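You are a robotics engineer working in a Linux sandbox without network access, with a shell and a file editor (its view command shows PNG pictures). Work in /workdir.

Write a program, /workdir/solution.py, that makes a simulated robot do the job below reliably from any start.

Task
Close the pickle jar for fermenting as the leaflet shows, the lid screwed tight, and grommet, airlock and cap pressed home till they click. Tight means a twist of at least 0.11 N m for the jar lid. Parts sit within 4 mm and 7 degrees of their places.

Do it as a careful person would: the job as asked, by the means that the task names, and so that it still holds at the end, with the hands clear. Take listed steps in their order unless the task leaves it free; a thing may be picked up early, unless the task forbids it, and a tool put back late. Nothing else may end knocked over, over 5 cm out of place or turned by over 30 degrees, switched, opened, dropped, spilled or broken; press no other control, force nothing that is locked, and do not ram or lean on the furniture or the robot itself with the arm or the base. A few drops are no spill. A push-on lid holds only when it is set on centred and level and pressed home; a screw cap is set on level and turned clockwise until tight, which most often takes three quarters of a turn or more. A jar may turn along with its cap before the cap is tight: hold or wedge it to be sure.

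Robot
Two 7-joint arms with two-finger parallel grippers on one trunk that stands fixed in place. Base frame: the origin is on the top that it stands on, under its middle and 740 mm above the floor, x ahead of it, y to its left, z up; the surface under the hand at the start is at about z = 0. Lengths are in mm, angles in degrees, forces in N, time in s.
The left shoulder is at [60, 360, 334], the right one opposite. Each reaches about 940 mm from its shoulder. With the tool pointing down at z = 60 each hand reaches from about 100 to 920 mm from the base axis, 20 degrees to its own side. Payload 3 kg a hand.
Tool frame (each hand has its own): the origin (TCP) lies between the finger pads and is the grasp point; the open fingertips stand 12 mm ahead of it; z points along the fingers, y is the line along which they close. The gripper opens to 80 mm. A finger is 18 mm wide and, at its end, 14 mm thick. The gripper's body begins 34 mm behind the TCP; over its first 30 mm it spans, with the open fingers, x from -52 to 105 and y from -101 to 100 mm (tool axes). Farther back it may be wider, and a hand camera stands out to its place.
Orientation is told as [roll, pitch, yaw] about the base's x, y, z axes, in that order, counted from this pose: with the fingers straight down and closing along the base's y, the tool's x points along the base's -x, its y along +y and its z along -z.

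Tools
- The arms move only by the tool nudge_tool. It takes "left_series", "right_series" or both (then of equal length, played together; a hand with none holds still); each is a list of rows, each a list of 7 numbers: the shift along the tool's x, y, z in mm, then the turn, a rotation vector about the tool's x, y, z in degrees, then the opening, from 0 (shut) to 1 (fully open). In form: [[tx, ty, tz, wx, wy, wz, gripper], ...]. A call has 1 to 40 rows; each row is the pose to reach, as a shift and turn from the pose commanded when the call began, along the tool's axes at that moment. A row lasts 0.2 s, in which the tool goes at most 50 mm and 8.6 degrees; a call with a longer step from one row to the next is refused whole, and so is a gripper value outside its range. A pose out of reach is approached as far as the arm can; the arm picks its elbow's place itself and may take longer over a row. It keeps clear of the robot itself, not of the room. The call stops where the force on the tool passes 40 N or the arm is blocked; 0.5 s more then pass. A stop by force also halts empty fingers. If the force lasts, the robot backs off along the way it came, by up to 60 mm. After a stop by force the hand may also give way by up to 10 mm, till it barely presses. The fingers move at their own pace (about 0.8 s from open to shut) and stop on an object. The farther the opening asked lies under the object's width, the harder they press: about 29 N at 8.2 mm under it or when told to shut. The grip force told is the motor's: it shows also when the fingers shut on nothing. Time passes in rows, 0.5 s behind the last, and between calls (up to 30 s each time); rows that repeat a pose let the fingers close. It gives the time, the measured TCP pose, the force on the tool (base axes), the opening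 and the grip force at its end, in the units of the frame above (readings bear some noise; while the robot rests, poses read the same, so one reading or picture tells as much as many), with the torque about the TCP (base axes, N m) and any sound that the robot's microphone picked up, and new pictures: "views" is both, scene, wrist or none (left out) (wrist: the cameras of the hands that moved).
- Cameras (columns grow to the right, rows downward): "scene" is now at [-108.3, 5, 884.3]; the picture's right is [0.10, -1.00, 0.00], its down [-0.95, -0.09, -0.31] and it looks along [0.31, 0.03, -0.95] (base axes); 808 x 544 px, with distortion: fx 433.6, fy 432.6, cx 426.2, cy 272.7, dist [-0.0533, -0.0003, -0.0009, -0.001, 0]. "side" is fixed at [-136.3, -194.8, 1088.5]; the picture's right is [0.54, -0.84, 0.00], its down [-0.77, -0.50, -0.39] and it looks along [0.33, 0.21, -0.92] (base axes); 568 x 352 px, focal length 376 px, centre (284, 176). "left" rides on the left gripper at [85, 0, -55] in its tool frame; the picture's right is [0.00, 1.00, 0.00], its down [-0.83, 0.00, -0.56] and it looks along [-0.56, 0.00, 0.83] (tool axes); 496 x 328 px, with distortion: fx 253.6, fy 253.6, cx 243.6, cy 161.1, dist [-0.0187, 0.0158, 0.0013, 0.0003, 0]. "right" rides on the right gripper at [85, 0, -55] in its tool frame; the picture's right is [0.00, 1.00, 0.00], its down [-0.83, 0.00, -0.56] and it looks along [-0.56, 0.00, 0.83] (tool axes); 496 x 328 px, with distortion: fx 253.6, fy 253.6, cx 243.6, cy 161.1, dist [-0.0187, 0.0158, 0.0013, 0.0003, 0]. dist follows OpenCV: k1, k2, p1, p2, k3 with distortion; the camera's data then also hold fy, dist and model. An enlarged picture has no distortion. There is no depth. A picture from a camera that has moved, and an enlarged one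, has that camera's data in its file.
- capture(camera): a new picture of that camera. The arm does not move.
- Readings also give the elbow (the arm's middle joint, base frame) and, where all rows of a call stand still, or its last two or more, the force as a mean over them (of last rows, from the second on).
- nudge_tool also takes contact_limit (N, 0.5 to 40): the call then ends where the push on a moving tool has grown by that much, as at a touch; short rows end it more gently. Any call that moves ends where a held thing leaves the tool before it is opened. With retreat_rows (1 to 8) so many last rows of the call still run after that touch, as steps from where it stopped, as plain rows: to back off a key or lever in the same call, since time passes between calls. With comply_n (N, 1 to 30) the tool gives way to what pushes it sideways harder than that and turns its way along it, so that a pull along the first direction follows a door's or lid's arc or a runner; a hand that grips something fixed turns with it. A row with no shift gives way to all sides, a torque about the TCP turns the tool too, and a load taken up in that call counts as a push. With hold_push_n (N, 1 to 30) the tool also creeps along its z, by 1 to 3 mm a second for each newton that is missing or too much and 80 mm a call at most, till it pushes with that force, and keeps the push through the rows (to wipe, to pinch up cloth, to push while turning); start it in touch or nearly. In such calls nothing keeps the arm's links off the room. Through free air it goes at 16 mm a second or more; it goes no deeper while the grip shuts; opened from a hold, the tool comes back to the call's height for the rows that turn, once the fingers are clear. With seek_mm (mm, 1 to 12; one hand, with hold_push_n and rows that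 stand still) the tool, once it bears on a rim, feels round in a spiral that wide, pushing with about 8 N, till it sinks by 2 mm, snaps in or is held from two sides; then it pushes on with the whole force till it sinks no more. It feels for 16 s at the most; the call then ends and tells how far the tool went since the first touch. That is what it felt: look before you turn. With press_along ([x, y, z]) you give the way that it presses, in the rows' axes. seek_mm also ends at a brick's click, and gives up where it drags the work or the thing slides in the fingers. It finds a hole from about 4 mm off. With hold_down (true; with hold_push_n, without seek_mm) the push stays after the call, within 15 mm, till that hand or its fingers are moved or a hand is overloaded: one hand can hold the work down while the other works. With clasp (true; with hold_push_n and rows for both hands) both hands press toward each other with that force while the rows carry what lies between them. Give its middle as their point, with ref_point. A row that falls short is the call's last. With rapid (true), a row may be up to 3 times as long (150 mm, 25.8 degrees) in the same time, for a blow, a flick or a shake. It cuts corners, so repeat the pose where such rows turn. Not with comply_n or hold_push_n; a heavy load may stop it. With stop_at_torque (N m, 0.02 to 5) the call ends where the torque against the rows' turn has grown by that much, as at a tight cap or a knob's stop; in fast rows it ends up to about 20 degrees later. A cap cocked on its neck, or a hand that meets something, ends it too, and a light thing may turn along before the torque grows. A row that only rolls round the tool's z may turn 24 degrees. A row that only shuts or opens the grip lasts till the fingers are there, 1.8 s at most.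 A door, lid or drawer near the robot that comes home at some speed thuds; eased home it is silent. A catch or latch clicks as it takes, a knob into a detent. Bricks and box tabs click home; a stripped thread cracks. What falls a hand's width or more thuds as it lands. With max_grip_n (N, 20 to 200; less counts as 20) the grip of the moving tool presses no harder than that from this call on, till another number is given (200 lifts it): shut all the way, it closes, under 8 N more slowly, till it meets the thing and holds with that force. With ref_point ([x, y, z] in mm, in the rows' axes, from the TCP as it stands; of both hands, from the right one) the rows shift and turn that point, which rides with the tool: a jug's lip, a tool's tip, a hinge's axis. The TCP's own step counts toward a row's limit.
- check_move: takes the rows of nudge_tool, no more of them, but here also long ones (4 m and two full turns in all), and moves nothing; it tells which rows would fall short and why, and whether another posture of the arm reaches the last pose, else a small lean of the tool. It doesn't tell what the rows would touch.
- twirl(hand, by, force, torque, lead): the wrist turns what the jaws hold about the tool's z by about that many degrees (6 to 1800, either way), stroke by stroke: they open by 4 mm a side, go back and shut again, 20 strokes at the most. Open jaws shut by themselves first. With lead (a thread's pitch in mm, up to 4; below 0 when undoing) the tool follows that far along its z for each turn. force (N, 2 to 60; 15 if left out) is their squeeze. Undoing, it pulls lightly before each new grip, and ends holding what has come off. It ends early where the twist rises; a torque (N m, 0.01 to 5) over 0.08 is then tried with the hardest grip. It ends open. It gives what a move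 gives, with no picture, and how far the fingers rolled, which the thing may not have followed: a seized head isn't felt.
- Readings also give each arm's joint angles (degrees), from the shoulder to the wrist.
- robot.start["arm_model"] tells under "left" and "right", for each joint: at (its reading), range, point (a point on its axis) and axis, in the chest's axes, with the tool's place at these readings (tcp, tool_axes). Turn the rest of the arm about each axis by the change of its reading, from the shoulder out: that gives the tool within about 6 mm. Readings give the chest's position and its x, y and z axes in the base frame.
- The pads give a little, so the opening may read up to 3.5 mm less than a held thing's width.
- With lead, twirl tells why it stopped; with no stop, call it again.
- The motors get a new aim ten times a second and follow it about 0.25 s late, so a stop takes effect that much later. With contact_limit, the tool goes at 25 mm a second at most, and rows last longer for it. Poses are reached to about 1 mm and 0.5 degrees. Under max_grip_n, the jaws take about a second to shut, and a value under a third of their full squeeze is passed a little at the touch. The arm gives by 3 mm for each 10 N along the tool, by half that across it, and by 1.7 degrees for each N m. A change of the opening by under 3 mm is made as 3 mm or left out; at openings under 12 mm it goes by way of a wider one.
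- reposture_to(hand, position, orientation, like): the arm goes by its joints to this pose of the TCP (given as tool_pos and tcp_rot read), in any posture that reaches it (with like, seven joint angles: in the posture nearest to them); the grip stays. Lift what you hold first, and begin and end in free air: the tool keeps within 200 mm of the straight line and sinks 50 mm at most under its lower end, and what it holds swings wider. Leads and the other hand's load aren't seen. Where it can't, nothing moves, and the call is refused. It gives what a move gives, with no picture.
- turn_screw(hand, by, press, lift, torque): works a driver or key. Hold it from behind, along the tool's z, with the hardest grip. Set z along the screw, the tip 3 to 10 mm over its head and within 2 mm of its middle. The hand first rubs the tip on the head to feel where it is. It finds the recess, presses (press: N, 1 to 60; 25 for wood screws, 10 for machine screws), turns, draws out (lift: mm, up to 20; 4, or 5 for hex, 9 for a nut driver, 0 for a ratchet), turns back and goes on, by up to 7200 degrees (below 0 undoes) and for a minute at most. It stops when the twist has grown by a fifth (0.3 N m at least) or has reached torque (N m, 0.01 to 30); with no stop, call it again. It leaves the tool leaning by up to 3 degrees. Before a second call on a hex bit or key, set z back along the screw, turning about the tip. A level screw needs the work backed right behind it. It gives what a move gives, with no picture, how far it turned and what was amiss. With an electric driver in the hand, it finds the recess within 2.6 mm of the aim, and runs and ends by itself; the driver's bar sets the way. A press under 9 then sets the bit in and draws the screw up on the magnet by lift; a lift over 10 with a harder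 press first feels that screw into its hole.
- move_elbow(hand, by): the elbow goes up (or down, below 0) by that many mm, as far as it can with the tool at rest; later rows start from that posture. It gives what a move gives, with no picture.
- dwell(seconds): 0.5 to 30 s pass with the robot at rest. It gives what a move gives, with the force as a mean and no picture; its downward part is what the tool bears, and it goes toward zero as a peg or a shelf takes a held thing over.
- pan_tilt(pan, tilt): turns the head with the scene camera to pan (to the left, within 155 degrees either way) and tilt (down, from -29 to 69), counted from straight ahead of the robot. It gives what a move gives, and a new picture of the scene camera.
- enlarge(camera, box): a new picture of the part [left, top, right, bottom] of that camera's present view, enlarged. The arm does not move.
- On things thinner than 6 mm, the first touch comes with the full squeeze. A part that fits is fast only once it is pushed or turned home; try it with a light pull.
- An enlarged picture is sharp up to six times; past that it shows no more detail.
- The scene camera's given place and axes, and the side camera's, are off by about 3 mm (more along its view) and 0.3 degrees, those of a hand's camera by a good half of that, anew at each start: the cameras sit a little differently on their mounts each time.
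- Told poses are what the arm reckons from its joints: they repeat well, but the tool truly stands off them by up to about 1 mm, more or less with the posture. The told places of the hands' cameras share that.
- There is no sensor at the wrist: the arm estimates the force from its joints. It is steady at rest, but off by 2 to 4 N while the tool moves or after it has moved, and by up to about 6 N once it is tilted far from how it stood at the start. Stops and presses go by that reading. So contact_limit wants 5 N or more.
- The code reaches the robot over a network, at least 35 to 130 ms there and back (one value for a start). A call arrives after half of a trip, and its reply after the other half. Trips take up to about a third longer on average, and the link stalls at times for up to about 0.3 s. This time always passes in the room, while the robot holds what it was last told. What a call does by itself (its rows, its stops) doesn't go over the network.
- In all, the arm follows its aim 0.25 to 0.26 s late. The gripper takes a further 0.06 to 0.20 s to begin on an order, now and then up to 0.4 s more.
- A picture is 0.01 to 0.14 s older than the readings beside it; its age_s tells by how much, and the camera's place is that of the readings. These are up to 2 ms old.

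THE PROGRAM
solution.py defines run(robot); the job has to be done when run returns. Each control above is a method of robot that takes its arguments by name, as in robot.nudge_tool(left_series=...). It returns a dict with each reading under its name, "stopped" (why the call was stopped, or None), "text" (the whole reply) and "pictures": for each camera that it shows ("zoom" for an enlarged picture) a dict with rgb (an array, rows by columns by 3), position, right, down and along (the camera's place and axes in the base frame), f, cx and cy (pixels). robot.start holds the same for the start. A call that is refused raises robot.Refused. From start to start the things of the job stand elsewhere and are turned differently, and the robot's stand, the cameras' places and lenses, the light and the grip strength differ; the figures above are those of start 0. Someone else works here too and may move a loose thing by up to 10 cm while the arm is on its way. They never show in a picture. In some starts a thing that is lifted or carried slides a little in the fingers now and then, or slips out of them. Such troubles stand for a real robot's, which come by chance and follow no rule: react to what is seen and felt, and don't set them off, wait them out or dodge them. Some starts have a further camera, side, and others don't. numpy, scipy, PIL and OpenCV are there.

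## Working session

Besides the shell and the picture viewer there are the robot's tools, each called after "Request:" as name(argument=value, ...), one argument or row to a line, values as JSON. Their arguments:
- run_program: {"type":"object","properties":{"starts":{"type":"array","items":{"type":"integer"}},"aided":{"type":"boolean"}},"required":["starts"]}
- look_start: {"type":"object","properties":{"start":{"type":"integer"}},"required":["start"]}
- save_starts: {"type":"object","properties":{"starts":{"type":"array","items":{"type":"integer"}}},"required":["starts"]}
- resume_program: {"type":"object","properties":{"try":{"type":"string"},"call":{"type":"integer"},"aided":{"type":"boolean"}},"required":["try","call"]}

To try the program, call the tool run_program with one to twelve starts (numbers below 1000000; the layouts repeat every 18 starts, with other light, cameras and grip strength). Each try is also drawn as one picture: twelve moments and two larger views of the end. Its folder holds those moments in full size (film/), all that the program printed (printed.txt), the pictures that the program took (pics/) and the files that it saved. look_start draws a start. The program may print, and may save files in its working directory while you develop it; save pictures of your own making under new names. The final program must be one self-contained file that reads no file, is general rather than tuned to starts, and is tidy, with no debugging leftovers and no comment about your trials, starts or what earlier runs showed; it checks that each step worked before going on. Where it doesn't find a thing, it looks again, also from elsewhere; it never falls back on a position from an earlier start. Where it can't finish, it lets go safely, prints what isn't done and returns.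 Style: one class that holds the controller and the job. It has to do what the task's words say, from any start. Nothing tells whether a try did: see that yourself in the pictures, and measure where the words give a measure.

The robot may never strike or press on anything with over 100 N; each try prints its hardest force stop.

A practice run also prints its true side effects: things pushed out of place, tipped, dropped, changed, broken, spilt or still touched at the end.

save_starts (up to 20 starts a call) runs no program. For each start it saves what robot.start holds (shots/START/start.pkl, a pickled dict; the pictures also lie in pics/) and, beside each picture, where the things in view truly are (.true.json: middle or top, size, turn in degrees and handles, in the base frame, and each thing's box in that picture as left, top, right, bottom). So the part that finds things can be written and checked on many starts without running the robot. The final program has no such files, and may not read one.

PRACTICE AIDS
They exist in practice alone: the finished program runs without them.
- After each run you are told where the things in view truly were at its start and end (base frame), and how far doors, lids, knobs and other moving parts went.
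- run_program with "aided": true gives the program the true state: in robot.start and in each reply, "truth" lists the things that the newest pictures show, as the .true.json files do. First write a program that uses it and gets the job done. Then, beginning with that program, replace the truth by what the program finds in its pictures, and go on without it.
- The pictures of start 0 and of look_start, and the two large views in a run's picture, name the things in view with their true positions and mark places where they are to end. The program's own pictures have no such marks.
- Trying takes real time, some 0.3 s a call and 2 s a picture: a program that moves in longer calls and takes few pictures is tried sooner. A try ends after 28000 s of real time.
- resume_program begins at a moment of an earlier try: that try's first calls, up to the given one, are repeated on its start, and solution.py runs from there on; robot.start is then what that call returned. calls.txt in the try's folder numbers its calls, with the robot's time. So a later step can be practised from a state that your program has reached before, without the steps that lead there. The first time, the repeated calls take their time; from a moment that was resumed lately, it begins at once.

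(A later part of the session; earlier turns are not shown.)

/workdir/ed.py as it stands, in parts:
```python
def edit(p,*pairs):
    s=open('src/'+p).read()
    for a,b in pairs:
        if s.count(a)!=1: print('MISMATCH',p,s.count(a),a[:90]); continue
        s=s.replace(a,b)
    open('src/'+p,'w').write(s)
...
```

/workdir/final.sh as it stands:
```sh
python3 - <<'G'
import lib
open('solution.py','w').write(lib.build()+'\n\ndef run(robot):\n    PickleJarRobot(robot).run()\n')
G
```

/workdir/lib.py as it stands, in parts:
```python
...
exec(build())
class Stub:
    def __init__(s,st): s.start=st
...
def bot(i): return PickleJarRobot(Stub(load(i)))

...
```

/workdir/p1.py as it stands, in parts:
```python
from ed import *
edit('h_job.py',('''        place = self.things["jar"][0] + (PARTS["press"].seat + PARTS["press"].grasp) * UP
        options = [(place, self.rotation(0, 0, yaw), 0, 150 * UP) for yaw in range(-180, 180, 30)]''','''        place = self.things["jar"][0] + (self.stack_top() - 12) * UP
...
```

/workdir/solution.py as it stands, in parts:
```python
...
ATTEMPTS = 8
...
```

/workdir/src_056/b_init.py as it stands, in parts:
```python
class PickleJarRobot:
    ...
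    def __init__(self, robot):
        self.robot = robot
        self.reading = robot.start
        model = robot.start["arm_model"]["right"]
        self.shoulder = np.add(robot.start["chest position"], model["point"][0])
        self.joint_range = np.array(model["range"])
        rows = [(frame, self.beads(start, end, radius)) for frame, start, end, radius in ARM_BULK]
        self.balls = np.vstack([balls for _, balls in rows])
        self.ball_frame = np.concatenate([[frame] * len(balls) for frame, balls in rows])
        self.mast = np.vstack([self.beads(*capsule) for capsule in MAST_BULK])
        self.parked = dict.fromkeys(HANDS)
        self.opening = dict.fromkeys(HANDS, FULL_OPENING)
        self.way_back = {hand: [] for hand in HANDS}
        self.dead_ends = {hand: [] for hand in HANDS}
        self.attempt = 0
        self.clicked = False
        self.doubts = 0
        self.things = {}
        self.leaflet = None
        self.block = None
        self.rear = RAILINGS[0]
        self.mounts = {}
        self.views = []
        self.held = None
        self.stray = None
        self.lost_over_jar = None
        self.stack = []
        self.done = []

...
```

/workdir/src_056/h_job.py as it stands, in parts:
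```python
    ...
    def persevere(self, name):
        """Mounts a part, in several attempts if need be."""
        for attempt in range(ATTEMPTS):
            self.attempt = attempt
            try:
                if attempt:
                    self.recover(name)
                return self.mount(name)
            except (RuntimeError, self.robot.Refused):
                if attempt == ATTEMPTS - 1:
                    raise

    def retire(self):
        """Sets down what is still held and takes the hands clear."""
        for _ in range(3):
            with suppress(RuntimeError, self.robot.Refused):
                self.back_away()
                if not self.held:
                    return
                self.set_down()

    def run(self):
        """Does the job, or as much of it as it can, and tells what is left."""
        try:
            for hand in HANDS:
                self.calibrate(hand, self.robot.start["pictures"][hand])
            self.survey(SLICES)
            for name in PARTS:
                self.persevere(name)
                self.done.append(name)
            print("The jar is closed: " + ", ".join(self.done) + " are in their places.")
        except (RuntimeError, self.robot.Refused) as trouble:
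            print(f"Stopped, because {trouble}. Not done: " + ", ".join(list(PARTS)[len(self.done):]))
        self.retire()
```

View /workdir/v/ends056.png

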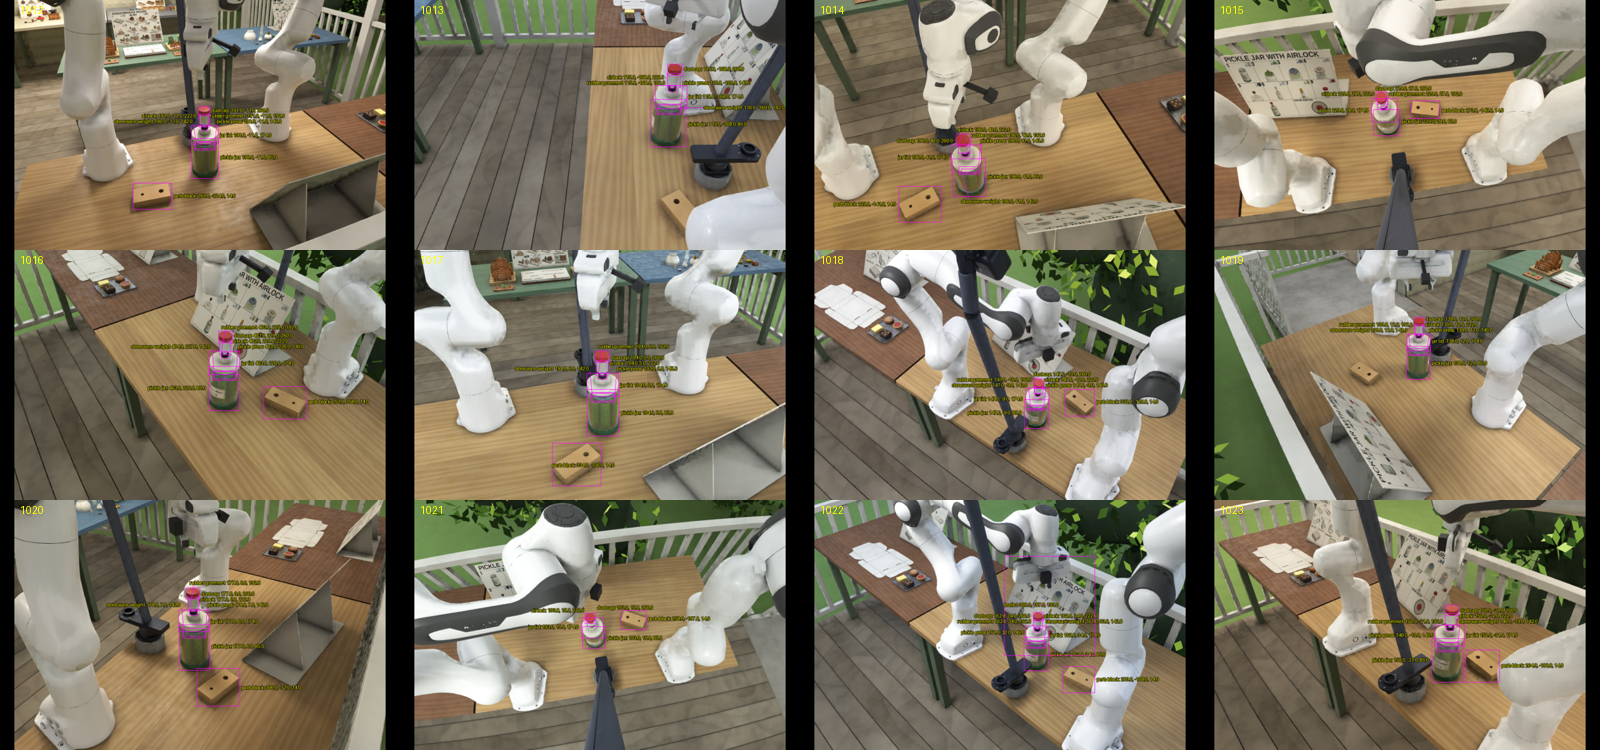

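```bash
cd /workdir && ls runs/056_start1014/pics | head -20; for s in $(seq 1012 1023); do echo -n "$s scene pictures at calls: "; ls runs/056_start$s/pics | grep -E "scene.*png" | sed 's/_.*//' | tr '\n' ' '; echo; done
```

```text
000_left.json
000_left.png
000_right.json
000_right.png
000_scene.json
000_scene.png
000_side.json
000_side.png
001_scene.json
001_scene.png
002_side.json
002_side.png
008_right.json
008_right.png
012_right.json
012_right.png
013_scene.json
013_scene.png
014_side.json
014_side.png
1012 scene pictures at calls: 000 001 013 020 027 
1013 scene pictures at calls: 000 001 014 021 
1014 scene pictures at calls: 000 001 013 020 109 140 145 470 
1015 scene pictures at calls: 000 001 014 021 
1016 scene pictures at calls: 000 001 014 021 
1017 scene pictures at calls: 000 001 015 022 
1018 scene pictures at calls: 000 001 014 021 148 
1019 scene pictures at calls: 000 001 013 020 145 
1020 scene pictures at calls: 000 001 014 021 
1021 scene pictures at calls: 000 001 015 022 059 180 
1022 scene pictures at calls: 000 001 014 021 
1023 scene pictures at calls: 000 001 015 022 
```

View /workdir/runs/056_start1014/film.png

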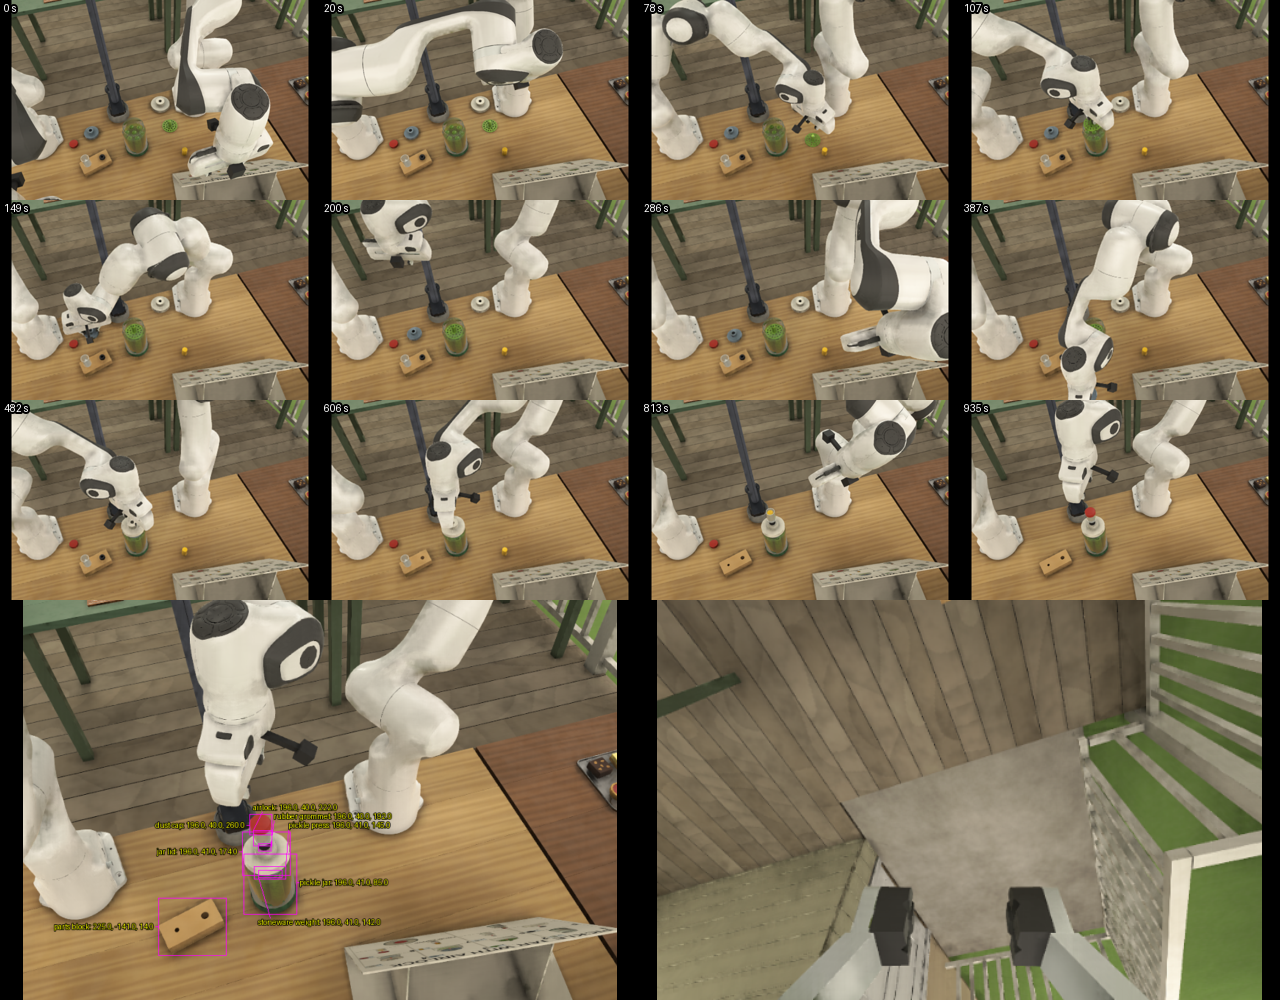

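```bash
cd /workdir && cat > /tmp/x.py <<'E'
from ed import *
edit('b_init.py',('''        self.reading = robot.start
''','''        self.troubles = (RuntimeError, ValueError, LookupError, robot.Refused)
        self.reading = robot.start
'''))
edit('h_job.py',('''            except (RuntimeError, self.robot.Refused):
                if attempt == ATTEMPTS - 1:
                    raise
''','''            except self.troubles as trouble:
                if attempt == ATTEMPTS - 1:
                    raise
                print(f"Trying the {name} again, because {trouble}.")
'''),('''            with suppress(RuntimeError, self.robot.Refused):
''','''            with suppress(*self.troubles):
'''),('''        except (RuntimeError, self.robot.Refused) as trouble:
''','''        except self.troubles as trouble:
'''))
E
PYTHONPATH=. python3 /tmp/x.py; sed -i 's/^class Stub:$/class Stub:\n    class Refused(Exception): pass/' lib.py; sh final.sh; awk 'length>120' solution.py; python3 -c "import solution, lib; lib.bot(0)"; diff sol_056.py solution.py; python3 - <<'E'
import re
s=open('/workdir/solution.py').read()
names=set(re.findall(r'def (\w+)',s))|set(re.findall(r'\b[A-Z][A-Z_]{2,}\b',s))
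print('used once:',[n for n in names if len(re.findall(r'\b'+n+r'\b',s))<2], len(s.splitlines()))
print(re.findall(r'open\(|pickle\.|truth|import os',s))
E
grep -n "#" solution.py | cut -c1-150; cp solution.py sol_057.py; rm -rf src_057; cp -r src src_057
```

```text
147a148
>         self.troubles = (RuntimeError, ValueError, LookupError, robot.Refused)
1734c1735
<             except (RuntimeError, self.robot.Refused):
---
>             except self.troubles as trouble:
1736a1738
>                 print(f"Trying the {name} again, because {trouble}.")
1741c1743
<             with suppress(RuntimeError, self.robot.Refused):
---
>             with suppress(*self.troubles):
1757c1759
<         except (RuntimeError, self.robot.Refused) as trouble:
---
>         except self.troubles as trouble:
used once: ['BORDER_CONSTANT', '__init__', 'INTER_LINEAR'] 1765
[]
17:# The right arm's links (offset, length, twist); the left arm is its mirror image.
23:# The arm's bulk as capsules: frame (0 base, 1 to 7 links, 8 tool), two ends, radius.
52:# How far the way up from a pose may lead sideways, in x and y.
56:# Edges of a finger's pad in the tool's frame, y counted from the pad's face.
64:# Each thing as a stack of cylinders (radius, from, to) and the further circles (radius, height) that show on it.
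76:# Length, width and height of the folded leaflet, and of the block that the grommet and the airlock stand in.
79:# Colours relative to the wood (log red/green, log blue/green, log green) and how widely they vary.
92:# The radius of each thing where it lies ready, and heights above the table at which it is that wide.
96:# The light parts, which may fall any way up: how far from the foot their bulk lies, and where they are then gripped.
98:# What a fallen part may rest on, apart from the table: the block, the lid's shoulder and the lid's boss.
106:# How well a fallen part's silhouette has to match: in early attempts, in late ones, and against the lid's dark hole.
113:# The parts in the leaflet's order: what each goes onto, the height of its foot once it is home, how far above that
114:# it may stop when lowered lightly, how high above its foot it is gripped, its width there, how far the fingers
115:# open to take it and by how much to release it, how hard they may squeeze it and how far the tool may slant.
127:# The heights at which the mounted cap, and the airlock below it, are gripped for a light pull.
129:# Tilts of the tool, offsets from a part's axis and steps of yaw, from the plainest to those for the tightest corners.
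180:    # ------------------------------------------------------------------ arm model
347:        # From a wrist that is bent backward, the robot finds no way into other postures with a part in the hand.
357:        # Each further attempt favours other options, so that it sees and takes things from another side.
395:    # ------------------------------------------------------------------ motion
533:    # ------------------------------------------------------------------ seeing edges
619:    # ------------------------------------------------------------------ fitting shapes
722:    # ------------------------------------------------------------------ finding things
826:        # It cannot stand on bare wood, still less where the jar, the mast or an arm's foot does.
833:            # The pale floor beyond the table has no wood both at an end and along a side.
981:        # Of a bell in the airlock the top still shows, through the cup's mouth.
1013:            # Seen from its end, it does not show how it leans.
1016:            # Squeezed flat between black pads, it shows too little for more than how far it has slid down.
1028:    # ------------------------------------------------------------------ finding a fallen part
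1038:        # Sun and shade tint bell and cap as they do the wood right beside them.
1068:        # Shade and gloss leave holes in the patch.
1138:        # A dark hole looks much like a grommet that has sunk into it, and a corner of the mast like one that floats.
1166:    # ------------------------------------------------------------------ taking and setting down
1211:            # It cannot be stood on the table for the other hand to take.
1436:    # ------------------------------------------------------------------ mounting
1455:        # The camera of a slanting hand sees the jar only from lower down.
1464:        # From a camera that is tilted up, the held part hides all but the lid.
1655:        # Grommet and cap are pressed only once they are let go: snapping home in the grip, they would jerk the jar.
1660:        # The lid is screwed on in the same grip, unless it has tilted between the fingers.
1665:            # Rubber may cling to a pad; shutting the fingers again tells that, and takes it back.
1716:            # It may have fallen into its place.
```

Request:
run_program(
  starts=[1024,1025,1026,1027,1028,1029,1030,1031,1032,1033,1034,1035],
)

```text
start 1024: the program ran to its end; ended at 706 s after 441 calls; force stops 0; side effects: none; picture: runs/057_start1024/film.png
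truly, at the start (base frame, mm): pickle jar middle [157.0, 11.0, 85.0], turned -79.0 degrees; pickle press middle [193.0, 223.0, 20.0], turned -92.0 degrees; stoneware weight middle [84.0, -154.0, 15.0], turned -75.0 degrees; airlock bell middle [250.0, 321.0, 22.0], turned -67.0 degrees; jar lid middle [44.0, 195.0, 17.0], turned -97.0 degrees; rubber grommet middle [189.0, -163.0, 29.0], turned -96.0 degrees; airlock middle [182.0, -224.0, 49.0], turned -96.0 degrees; dust cap middle [201.0, -308.0, 7.0], turned -52.0 degrees
truly, at the end (base frame, mm): pickle jar middle [157.0, 10.0, 85.0], turned -77.0 degrees; pickle press middle [156.0, 9.0, 145.0], turned -90.0 degrees; stoneware weight middle [157.0, 9.0, 142.0], turned -14.0 degrees; airlock bell middle [156.0, 10.0, 239.0], turned 15.0 degrees; jar lid middle [157.0, 10.0, 174.0], turned 43.0 degrees; rubber grommet middle [157.0, 10.0, 192.0], turned 26.0 degrees; airlock middle [157.0, 10.0, 222.0], turned -97.0 degrees; dust cap middle [157.0, 10.0, 260.0], turned -57.0 degrees; parts block middle [186.0, -195.0, 14.0], turned -96.0 degrees
Trying the lid again, because the right hand does not get where it should (stopped in row 5 (right hand): the held thing left the tool; the commanded pose is now the measured one).
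The jar is closed: press, weight, lid, grommet, airlock, bell, cap are in their places.

start 1025: the program ran to its end; ended at 905 s after 523 calls; force stops 0; side effects: none; picture: runs/057_start1025/film.png
truly, at the start (base frame, mm): pickle jar middle [178.0, 1.0, 85.0], turned -100.0 degrees; pickle press middle [310.0, 201.0, 20.0], turned -56.0 degrees; stoneware weight middle [105.0, -114.0, 15.0], turned -80.0 degrees; airlock bell middle [259.0, 284.0, 22.0], turned -96.0 degrees; jar lid middle [109.0, 137.0, 17.0], turned -70.0 degrees; rubber grommet middle [343.0, -121.0, 29.0], turned -96.0 degrees; airlock middle [336.0, -183.0, 49.0], turned -96.0 degrees; dust cap middle [114.0, -189.0, 7.0], turned -88.0 degrees; leaflet middle [504.0, 241.0, 133.0], turned -96.0 degrees; parts block middle [339.0, -153.0, 14.0], turned -96.0 degrees
truly, at the end (base frame, mm): pickle jar middle [177.0, -1.0, 85.0], turned -96.0 degrees; pickle press middle [177.0, 0.0, 145.0], turned -57.0 degrees; stoneware weight middle [177.0, -1.0, 142.0], turned -15.0 degrees; airlock bell middle [177.0, 0.0, 239.0], turned -151.0 degrees; jar lid middle [177.0, -1.0, 174.0], turned 145.0 degrees; rubber grommet middle [177.0, -1.0, 192.0], turned -24.0 degrees; airlock middle [177.0, -1.0, 222.0], turned -105.0 degrees; dust cap middle [177.0, -1.0, 260.0], turned -78.0 degrees; parts block middle [339.0, -153.0, 14.0], turned -97.0 degrees
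Trying the weight again, because the left hand does not get where it should (stopped in row 2 (left hand): the held thing left the tool; the commanded pose is now the measured one).
Trying the bell again, because the right hand does not get where it should (stopped in row 1 (right hand): the held thing left the tool; the commanded pose is now the measured one).
The jar is closed: press, weight, lid, grommet, airlock, bell, cap are in their places.

start 1026: the program ran to its end; ended at 767 s after 505 calls; force stops 0; side effects: none; picture: runs/057_start1026/film.png
truly, at the start (base frame, mm): pickle jar middle [163.0, -6.0, 85.0], turned -72.0 degrees; pickle press middle [198.0, 158.0, 20.0], turned -67.0 degrees; stoneware weight middle [103.0, -149.0, 15.0], turned -62.0 degrees; airlock bell middle [226.0, 256.0, 22.0], turned -84.0 degrees; jar lid middle [82.0, 215.0, 17.0], turned -102.0 degrees; rubber grommet middle [239.0, -144.0, 29.0], turned -74.0 degrees; airlock middle [256.0, -204.0, 49.0], turned -74.0 degrees; dust cap middle [-1.0, -196.0, 7.0], turned -63.0 degrees; leaflet middle [444.0, 295.0, 133.0], turned -97.0 degrees; parts block middle [248.0, -175.0, 14.0], turned -74.0 degrees
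truly, at the end (base frame, mm): pickle jar middle [163.0, -5.0, 85.0], turned -69.0 degrees; pickle press middle [163.0, -5.0, 145.0], turned -56.0 degrees; stoneware weight middle [163.0, -5.0, 142.0], turned -39.0 degrees; airlock bell middle [163.0, -4.0, 239.0], turned -84.0 degrees; jar lid middle [163.0, -5.0, 174.0], turned 105.0 degrees; rubber grommet middle [163.0, -5.0, 192.0], turned 35.0 degrees; airlock middle [163.0, -5.0, 222.0], turned -75.0 degrees; dust cap middle [163.0, -5.0, 260.0], turned -8.0 degrees; parts block middle [248.0, -175.0, 14.0], turned -74.0 degrees
Trying the lid again, because the lid does not stand where it was seen.
Trying the cap again, because the cap cannot be brought to the jar.
The jar is closed: press, weight, lid, grommet, airlock, bell, cap are in their places.

start 1027: the program ran to its end; ended at 984 s after 551 calls; force stops 0; side effects: none; picture: runs/057_start1027/film.png
truly, at the start (base frame, mm): pickle jar middle [165.0, 52.0, 85.0], turned -113.0 degrees; pickle press middle [211.0, 209.0, 20.0], turned -86.0 degrees; stoneware weight middle [129.0, -106.0, 15.0], turned -120.0 degrees; airlock bell middle [162.0, 293.0, 22.0], turned -100.0 degrees; jar lid middle [52.0, 213.0, 17.0], turned -62.0 degrees; rubber grommet middle [249.0, -158.0, 29.0], turned -97.0 degrees; airlock middle [241.0, -219.0, 49.0], turned -97.0 degrees; dust cap middle [57.0, -234.0, 7.0], turned -118.0 degrees; leaflet middle [421.0, 316.0, 133.0], turned -93.0 degrees
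truly, at the end (base frame, mm): pickle jar middle [165.0, 52.0, 85.0], turned -112.0 degrees; pickle press middle [165.0, 52.0, 145.0], turned -75.0 degrees; stoneware weight middle [165.0, 52.0, 142.0], turned -104.0 degrees; airlock bell middle [165.0, 52.0, 239.0], turned -95.0 degrees; jar lid middle [165.0, 52.0, 174.0], turned -65.0 degrees; rubber grommet middle [165.0, 52.0, 192.0], turned -51.0 degrees; airlock middle [165.0, 52.0, 222.0], turned -87.0 degrees; dust cap middle [165.0, 52.0, 260.0], turned -159.0 degrees
Trying the lid again, because the right hand does not get where it should (stopped in row 5 (right hand): the held thing left the tool; the commanded pose is now the measured one).
Trying the lid again, because the right hand does not get where it should (stopped in row 4 (right hand): the held thing left the tool; the commanded pose is now the measured one).
The jar is closed: press, weight, lid, grommet, airlock, bell, cap are in their places.

start 1028: the program ran to its end; ended at 863 s after 478 calls; force stops 0; side effects: none; picture: runs/057_start1028/film.png
truly, at the start (base frame, mm): pickle jar middle [173.0, 55.0, 85.0], turned -116.0 degrees; pickle press middle [230.0, 177.0, 20.0], turned -90.0 degrees; stoneware weight middle [138.0, -184.0, 15.0], turned -95.0 degrees; airlock bell middle [166.0, 321.0, 22.0], turned -81.0 degrees; jar lid middle [24.0, 122.0, 17.0], turned -64.0 degrees; rubber grommet middle [342.0, -94.0, 29.0], turned -62.0 degrees; airlock middle [371.0, -149.0, 49.0], turned -62.0 degrees; dust cap middle [-5.0, -168.0, 7.0], turned -54.0 degrees; leaflet middle [432.0, 312.0, 133.0], turned -100.0 degrees
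truly, at the end (base frame, mm): pickle jar middle [173.0, 54.0, 85.0], turned -113.0 degrees; pickle press middle [172.0, 54.0, 145.0], turned 2.0 degrees; stoneware weight middle [173.0, 55.0, 142.0], turned -107.0 degrees; airlock bell middle [175.0, 54.0, 239.0], turned -61.0 degrees; jar lid middle [173.0, 54.0, 174.0], turned -56.0 degrees; rubber grommet middle [173.0, 54.0, 192.0], turned -21.0 degrees; airlock middle [173.0, 54.0, 222.0], turned -21.0 degrees; dust cap middle [173.0, 54.0, 260.0], turned -134.0 degrees
The jar is closed: press, weight, lid, grommet, airlock, bell, cap are in their places.

start 1029: the program ran to its end; ended at 640 s after 393 calls; force stops 0; side effects: none; picture: runs/057_start1029/film.png
truly, at the start (base frame, mm): pickle jar middle [140.0, 48.0, 85.0], turned -72.0 degrees; pickle press middle [248.0, 177.0, 20.0], turned -100.0 degrees; stoneware weight middle [185.0, -183.0, 15.0], turned -102.0 degrees; airlock bell middle [256.0, 333.0, 22.0], turned -62.0 degrees; jar lid middle [13.0, 197.0, 17.0], turned -108.0 degrees; rubber grommet middle [282.0, -107.0, 29.0], turned -67.0 degrees; airlock middle [307.0, -164.0, 49.0], turned -67.0 degrees; dust cap middle [58.0, -163.0, 7.0], turned -64.0 degrees; leaflet middle [424.0, 283.0, 133.0], turned -92.0 degrees; parts block middle [295.0, -137.0, 14.0], turned -67.0 degrees
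truly, at the end (base frame, mm): pickle jar middle [139.0, 47.0, 85.0], turned -69.0 degrees; pickle press middle [139.0, 47.0, 145.0], turned -5.0 degrees; stoneware weight middle [139.0, 47.0, 142.0], turned -174.0 degrees; airlock bell middle [139.0, 47.0, 239.0], turned -71.0 degrees; jar lid middle [139.0, 47.0, 174.0], turned 67.0 degrees; rubber grommet middle [139.0, 47.0, 192.0], turned -30.0 degrees; airlock middle [139.0, 47.0, 222.0], turned -75.0 degrees; dust cap middle [139.0, 47.0, 260.0], turned -99.0 degrees
The jar is closed: press, weight, lid, grommet, airlock, bell, cap are in their places.

start 1030: the program ran to its end; ended at 799 s after 470 calls; force stops 0; side effects: none; picture: runs/057_start1030/film.png
truly, at the start (base frame, mm): pickle jar middle [190.0, -10.0, 85.0], turned -107.0 degrees; pickle press middle [307.0, 155.0, 20.0], turned -114.0 degrees; stoneware weight middle [140.0, -182.0, 15.0], turned -111.0 degrees; airlock bell middle [44.0, 239.0, 22.0], turned -106.0 degrees; jar lid middle [75.0, 144.0, 17.0], turned -110.0 degrees; rubber grommet middle [268.0, -192.0, 29.0], turned -94.0 degrees; airlock middle [263.0, -254.0, 49.0], turned -94.0 degrees; dust cap middle [152.0, -273.0, 7.0], turned -68.0 degrees; leaflet middle [514.0, 272.0, 133.0], turned -90.0 degrees; parts block middle [265.0, -224.0, 14.0], turned -94.0 degrees
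truly, at the end (base frame, mm): pickle jar middle [190.0, -13.0, 85.0], turned -106.0 degrees; pickle press middle [190.0, -12.0, 145.0], turned -102.0 degrees; stoneware weight middle [190.0, -11.0, 142.0], turned -101.0 degrees; airlock bell middle [190.0, -11.0, 239.0], turned 9.0 degrees; jar lid middle [190.0, -13.0, 174.0], turned 36.0 degrees; rubber grommet middle [190.0, -13.0, 192.0], turned 32.0 degrees; airlock middle [190.0, -13.0, 222.0], turned -75.0 degrees; dust cap middle [190.0, -13.0, 260.0], turned -103.0 degrees; parts block middle [265.0, -224.0, 14.0], turned -94.0 degrees
Trying the cap again, because the left hand does not get where it should (out of reach).
The jar is closed: press, weight, lid, grommet, airlock, bell, cap are in their places.

start 1031: the program ran to its end; ended at 1181 s after 652 calls; force stops 0; side effects: none; picture: runs/057_start1031/film.png
truly, at the start (base frame, mm): pickle jar middle [114.0, -169.0, 85.0], turned 63.0 degrees; pickle press middle [-45.0, -179.0, 20.0], turned 100.0 degrees; stoneware weight middle [235.0, -16.0, 15.0], turned 90.0 degrees; airlock bell middle [176.0, -425.0, 22.0], turned 96.0 degrees; jar lid middle [286.0, -315.0, 17.0], turned 96.0 degrees; rubber grommet middle [121.0, 104.0, 29.0], turned 119.0 degrees; airlock middle [91.0, 158.0, 49.0], turned 119.0 degrees; dust cap middle [213.0, 127.0, 7.0], turned 85.0 degrees
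truly, at the end (base frame, mm): pickle jar middle [114.0, -169.0, 85.0], turned 64.0 degrees; pickle press middle [112.0, -167.0, 145.0], turned -2.0 degrees; stoneware weight middle [112.0, -168.0, 142.0], turned 135.0 degrees; airlock bell middle [114.0, -168.0, 239.0], turned -135.0 degrees; jar lid middle [114.0, -169.0, 174.0], turned -67.0 degrees; rubber grommet middle [114.0, -169.0, 192.0], turned -76.0 degrees; airlock middle [114.0, -169.0, 222.0], turned -141.0 degrees; dust cap middle [114.0, -169.0, 260.0], turned 179.0 degrees
Trying the weight again, because the left hand does not get where it should (stopped in row 5 (left hand): the held thing left the tool; the commanded pose is now the measured one).
Trying the cap again, because the right arm was stopped on its way: stopped (right hand): the held thing left the tool; the commanded pose is now the measured one.
The jar is closed: press, weight, lid, grommet, airlock, bell, cap are in their places.

start 1032: the program ran to its end; ended at 655 s after 408 calls; force stops 0; side effects: none; picture: runs/057_start1032/film.png
truly, at the start (base frame, mm): pickle jar middle [196.0, 41.0, 85.0], turned -111.0 degrees; pickle press middle [138.0, 211.0, 20.0], turned -122.0 degrees; stoneware weight middle [68.0, -139.0, 15.0], turned -80.0 degrees; airlock bell middle [292.0, 226.0, 22.0], turned -107.0 degrees; jar lid middle [8.0, 204.0, 17.0], turned -87.0 degrees; rubber grommet middle [217.0, -109.0, 29.0], turned -76.0 degrees; airlock middle [232.0, -170.0, 49.0], turned -76.0 degrees; dust cap middle [101.0, -222.0, 7.0], turned -89.0 degrees; leaflet middle [491.0, 338.0, 133.0], turned -99.0 degrees
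truly, at the end (base frame, mm): pickle jar middle [194.0, 41.0, 85.0], turned -108.0 degrees; pickle press middle [194.0, 41.0, 145.0], turned -91.0 degrees; stoneware weight middle [194.0, 41.0, 142.0], turned -59.0 degrees; airlock bell middle [194.0, 40.0, 239.0], turned 4.0 degrees; jar lid middle [194.0, 41.0, 174.0], turned 119.0 degrees; rubber grommet middle [194.0, 40.0, 192.0], turned 47.0 degrees; airlock middle [194.0, 40.0, 222.0], turned -60.0 degrees; dust cap middle [194.0, 40.0, 260.0], turned -102.0 degrees; parts block middle [225.0, -141.0, 14.0], turned -76.0 degrees
The jar is closed: press, weight, lid, grommet, airlock, bell, cap are in their places.

start 1033: the program ran to its end; ended at 756 s after 451 calls; force stops 0; side effects: none; picture: runs/057_start1033/film.png
truly, at the start (base frame, mm): pickle jar middle [229.0, 28.0, 85.0], turned -102.0 degrees; pickle press middle [224.0, 167.0, 20.0], turned -89.0 degrees; stoneware weight middle [145.0, -97.0, 15.0], turned -79.0 degrees; airlock bell middle [138.0, 247.0, 22.0], turned -92.0 degrees; jar lid middle [53.0, 183.0, 17.0], turned -107.0 degrees; rubber grommet middle [282.0, -114.0, 29.0], turned -106.0 degrees; airlock middle [265.0, -174.0, 49.0], turned -106.0 degrees; dust cap middle [-10.0, -231.0, 7.0], turned -59.0 degrees; leaflet middle [422.0, 408.0, 133.0], turned -96.0 degrees
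truly, at the end (base frame, mm): pickle jar middle [229.0, 28.0, 85.0], turned -100.0 degrees; pickle press middle [230.0, 30.0, 145.0], turned -33.0 degrees; stoneware weight middle [230.0, 30.0, 142.0], turned -91.0 degrees; airlock bell middle [228.0, 29.0, 239.0], turned -122.0 degrees; jar lid middle [229.0, 28.0, 174.0], turned 57.0 degrees; rubber grommet middle [229.0, 28.0, 192.0], turned -104.0 degrees; airlock middle [229.0, 28.0, 222.0], turned -100.0 degrees; dust cap middle [229.0, 28.0, 260.0], turned -89.0 degrees; parts block middle [273.0, -145.0, 14.0], turned -106.0 degrees
The jar is closed: press, weight, lid, grommet, airlock, bell, cap are in their places.

start 1034: the program ran to its end; ended at 627 s after 403 calls; force stops 0; side effects: none; picture: runs/057_start1034/film.png
truly, at the start (base frame, mm): pickle jar middle [404.0, 225.0, 85.0], turned 100.0 degrees; pickle press middle [382.0, 39.0, 20.0], turned 88.0 degrees; stoneware weight middle [401.0, 432.0, 15.0], turned 60.0 degrees; airlock bell middle [452.0, -109.0, 22.0], turned 61.0 degrees; jar lid middle [515.0, 97.0, 17.0], turned 85.0 degrees; rubber grommet middle [264.0, 328.0, 29.0], turned 111.0 degrees; airlock middle [242.0, 386.0, 49.0], turned 111.0 degrees; dust cap middle [342.0, 568.0, 7.0], turned 58.0 degrees; leaflet middle [158.0, -10.0, 133.0], turned 91.0 degrees
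truly, at the end (base frame, mm): pickle jar middle [403.0, 225.0, 85.0], turned 102.0 degrees; pickle press middle [403.0, 224.0, 145.0], turned 159.0 degrees; stoneware weight middle [403.0, 225.0, 142.0], turned 32.0 degrees; airlock bell middle [403.0, 226.0, 239.0], turned 90.0 degrees; jar lid middle [403.0, 225.0, 174.0], turned -133.0 degrees; rubber grommet middle [403.0, 225.0, 192.0], turned 45.0 degrees; airlock middle [403.0, 225.0, 222.0], turned 77.0 degrees; dust cap middle [403.0, 225.0, 260.0], turned -22.0 degrees; parts block middle [252.0, 358.0, 14.0], turned 111.0 degrees
The jar is closed: press, weight, lid, grommet, airlock, bell, cap are in their places.

start 1035: the program ran to its end; ended at 678 s after 405 calls; force stops 0; side effects: none; picture: runs/057_start1035/film.png
truly, at the start (base frame, mm): pickle jar middle [195.0, 5.0, 85.0], turned -62.0 degrees; pickle press middle [190.0, 131.0, 20.0], turned -73.0 degrees; stoneware weight middle [53.0, -207.0, 15.0], turned -92.0 degrees; airlock bell middle [197.0, 256.0, 22.0], turned -99.0 degrees; jar lid middle [65.0, 193.0, 17.0], turned -108.0 degrees; rubber grommet middle [320.0, -77.0, 29.0], turned -64.0 degrees; airlock middle [347.0, -133.0, 49.0], turned -64.0 degrees; dust cap middle [182.0, -356.0, 7.0], turned -115.0 degrees; leaflet middle [458.0, 285.0, 133.0], turned -76.0 degrees
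truly, at the end (base frame, mm): pickle jar middle [194.0, 4.0, 85.0], turned -60.0 degrees; pickle press middle [195.0, 4.0, 145.0], turned 170.0 degrees; stoneware weight middle [194.0, 4.0, 142.0], turned 158.0 degrees; airlock bell middle [195.0, 5.0, 239.0], turned -97.0 degrees; jar lid middle [194.0, 4.0, 174.0], turned 71.0 degrees; rubber grommet middle [194.0, 4.0, 192.0], turned -96.0 degrees; airlock middle [194.0, 4.0, 222.0], turned -23.0 degrees; dust cap middle [194.0, 4.0, 260.0], turned -73.0 degrees; parts block middle [334.0, -105.0, 14.0], turned -64.0 degrees
The jar is closed: press, weight, lid, grommet, airlock, bell, cap are in their places.
```

```bash
cd /workdir; python3 - <<'E'
from PIL import Image, ImageDraw
W=Image.new('RGB',(1600,750))
for k,s in enumerate(range(1024,1036)):
    im=Image.open(f'runs/057_start{s}/film.png').crop((0,600,640,1000)).resize((400,250)); ImageDraw.Draw(im).text((20,4),str(s),fill='yellow'); W.paste(im,(k%4*400,k//4*250))
W.save('v/ends057.png')
E
cmp solution.py runs/057_start1035/solution.py && echo same
```

```text
same
```

View /workdir/v/ends057.png

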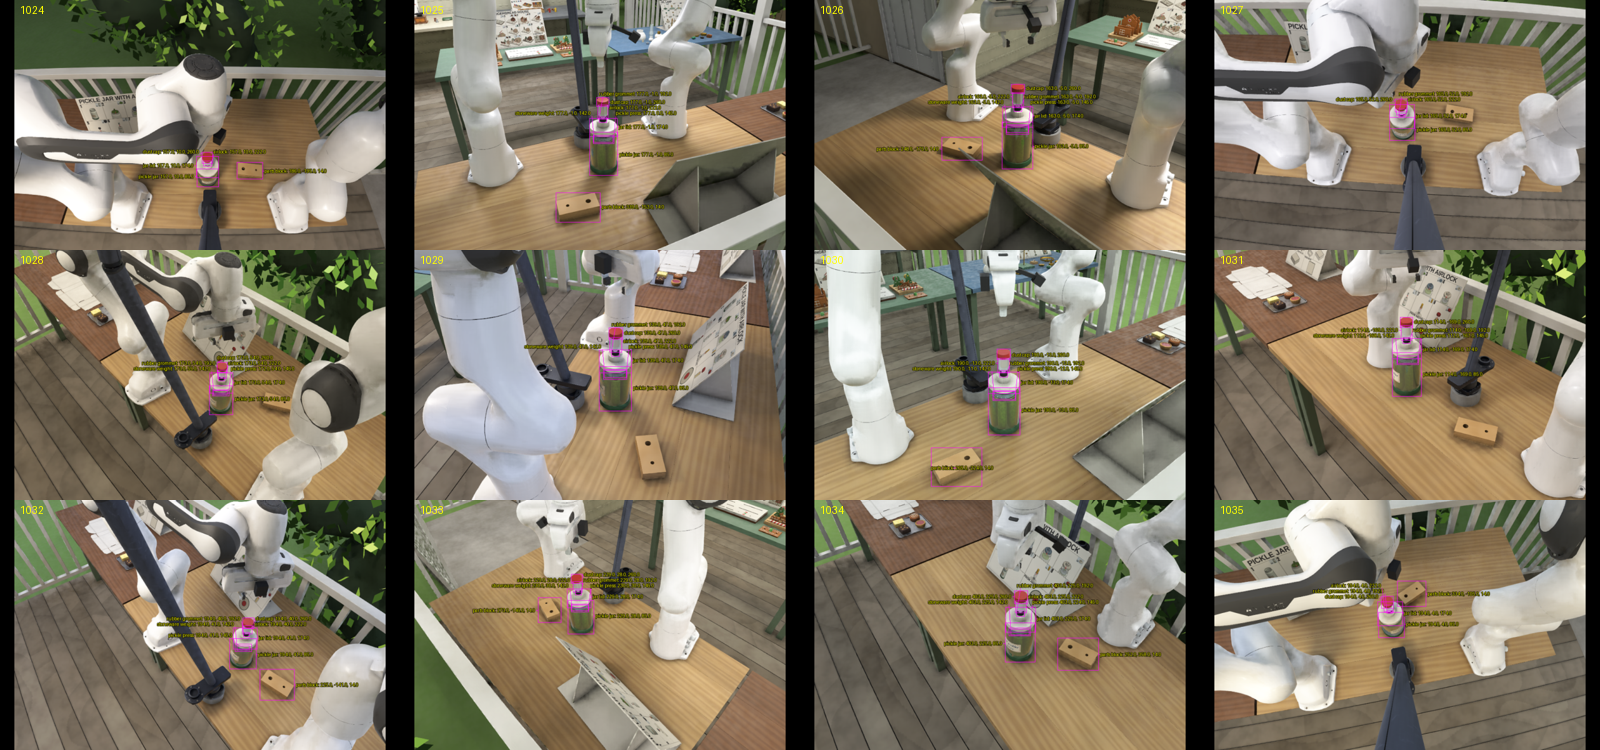

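View /workdir/runs/057_start1031/film.png

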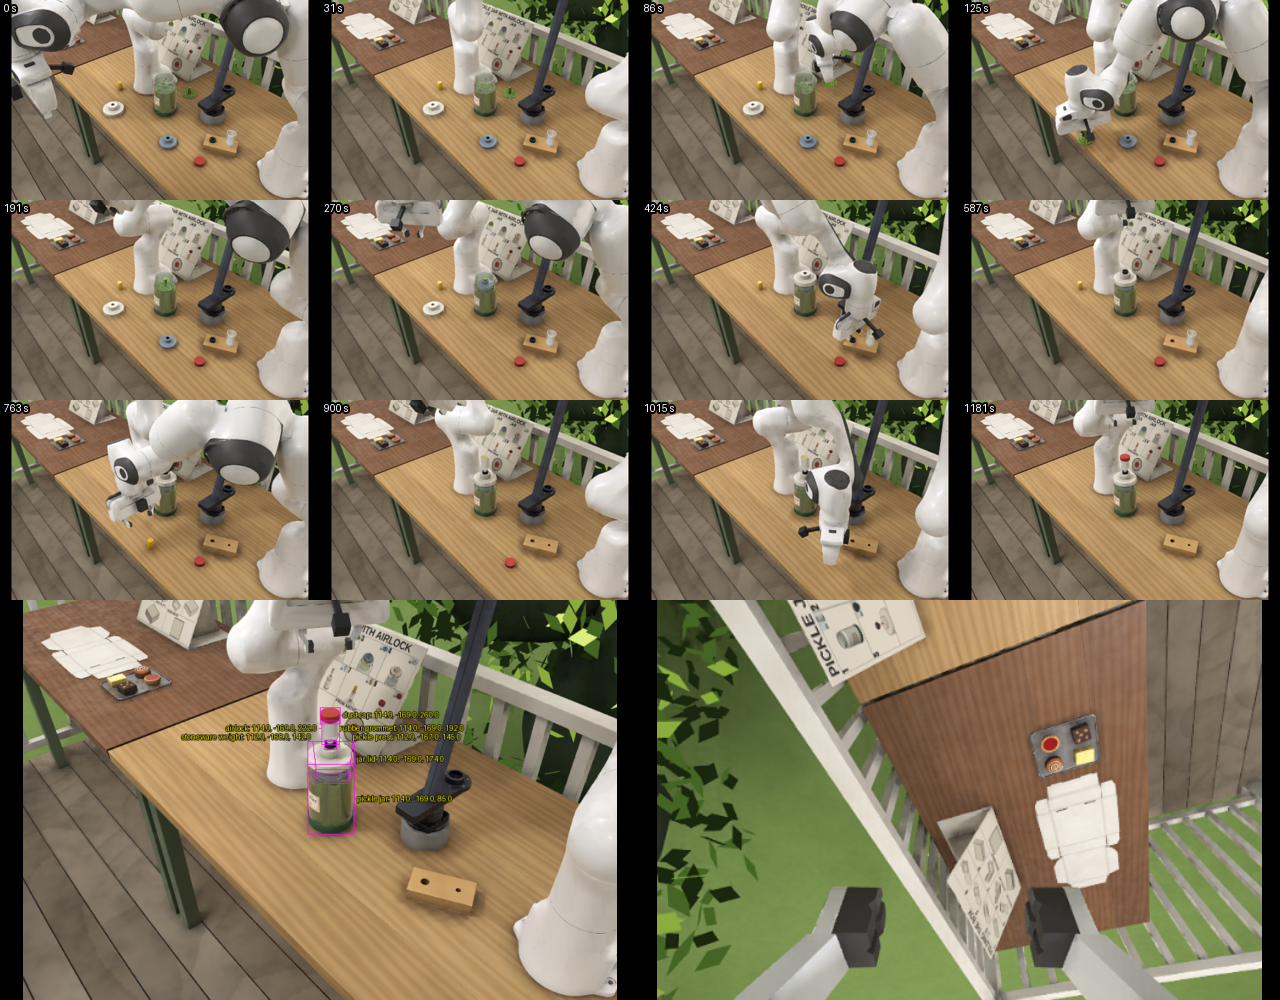

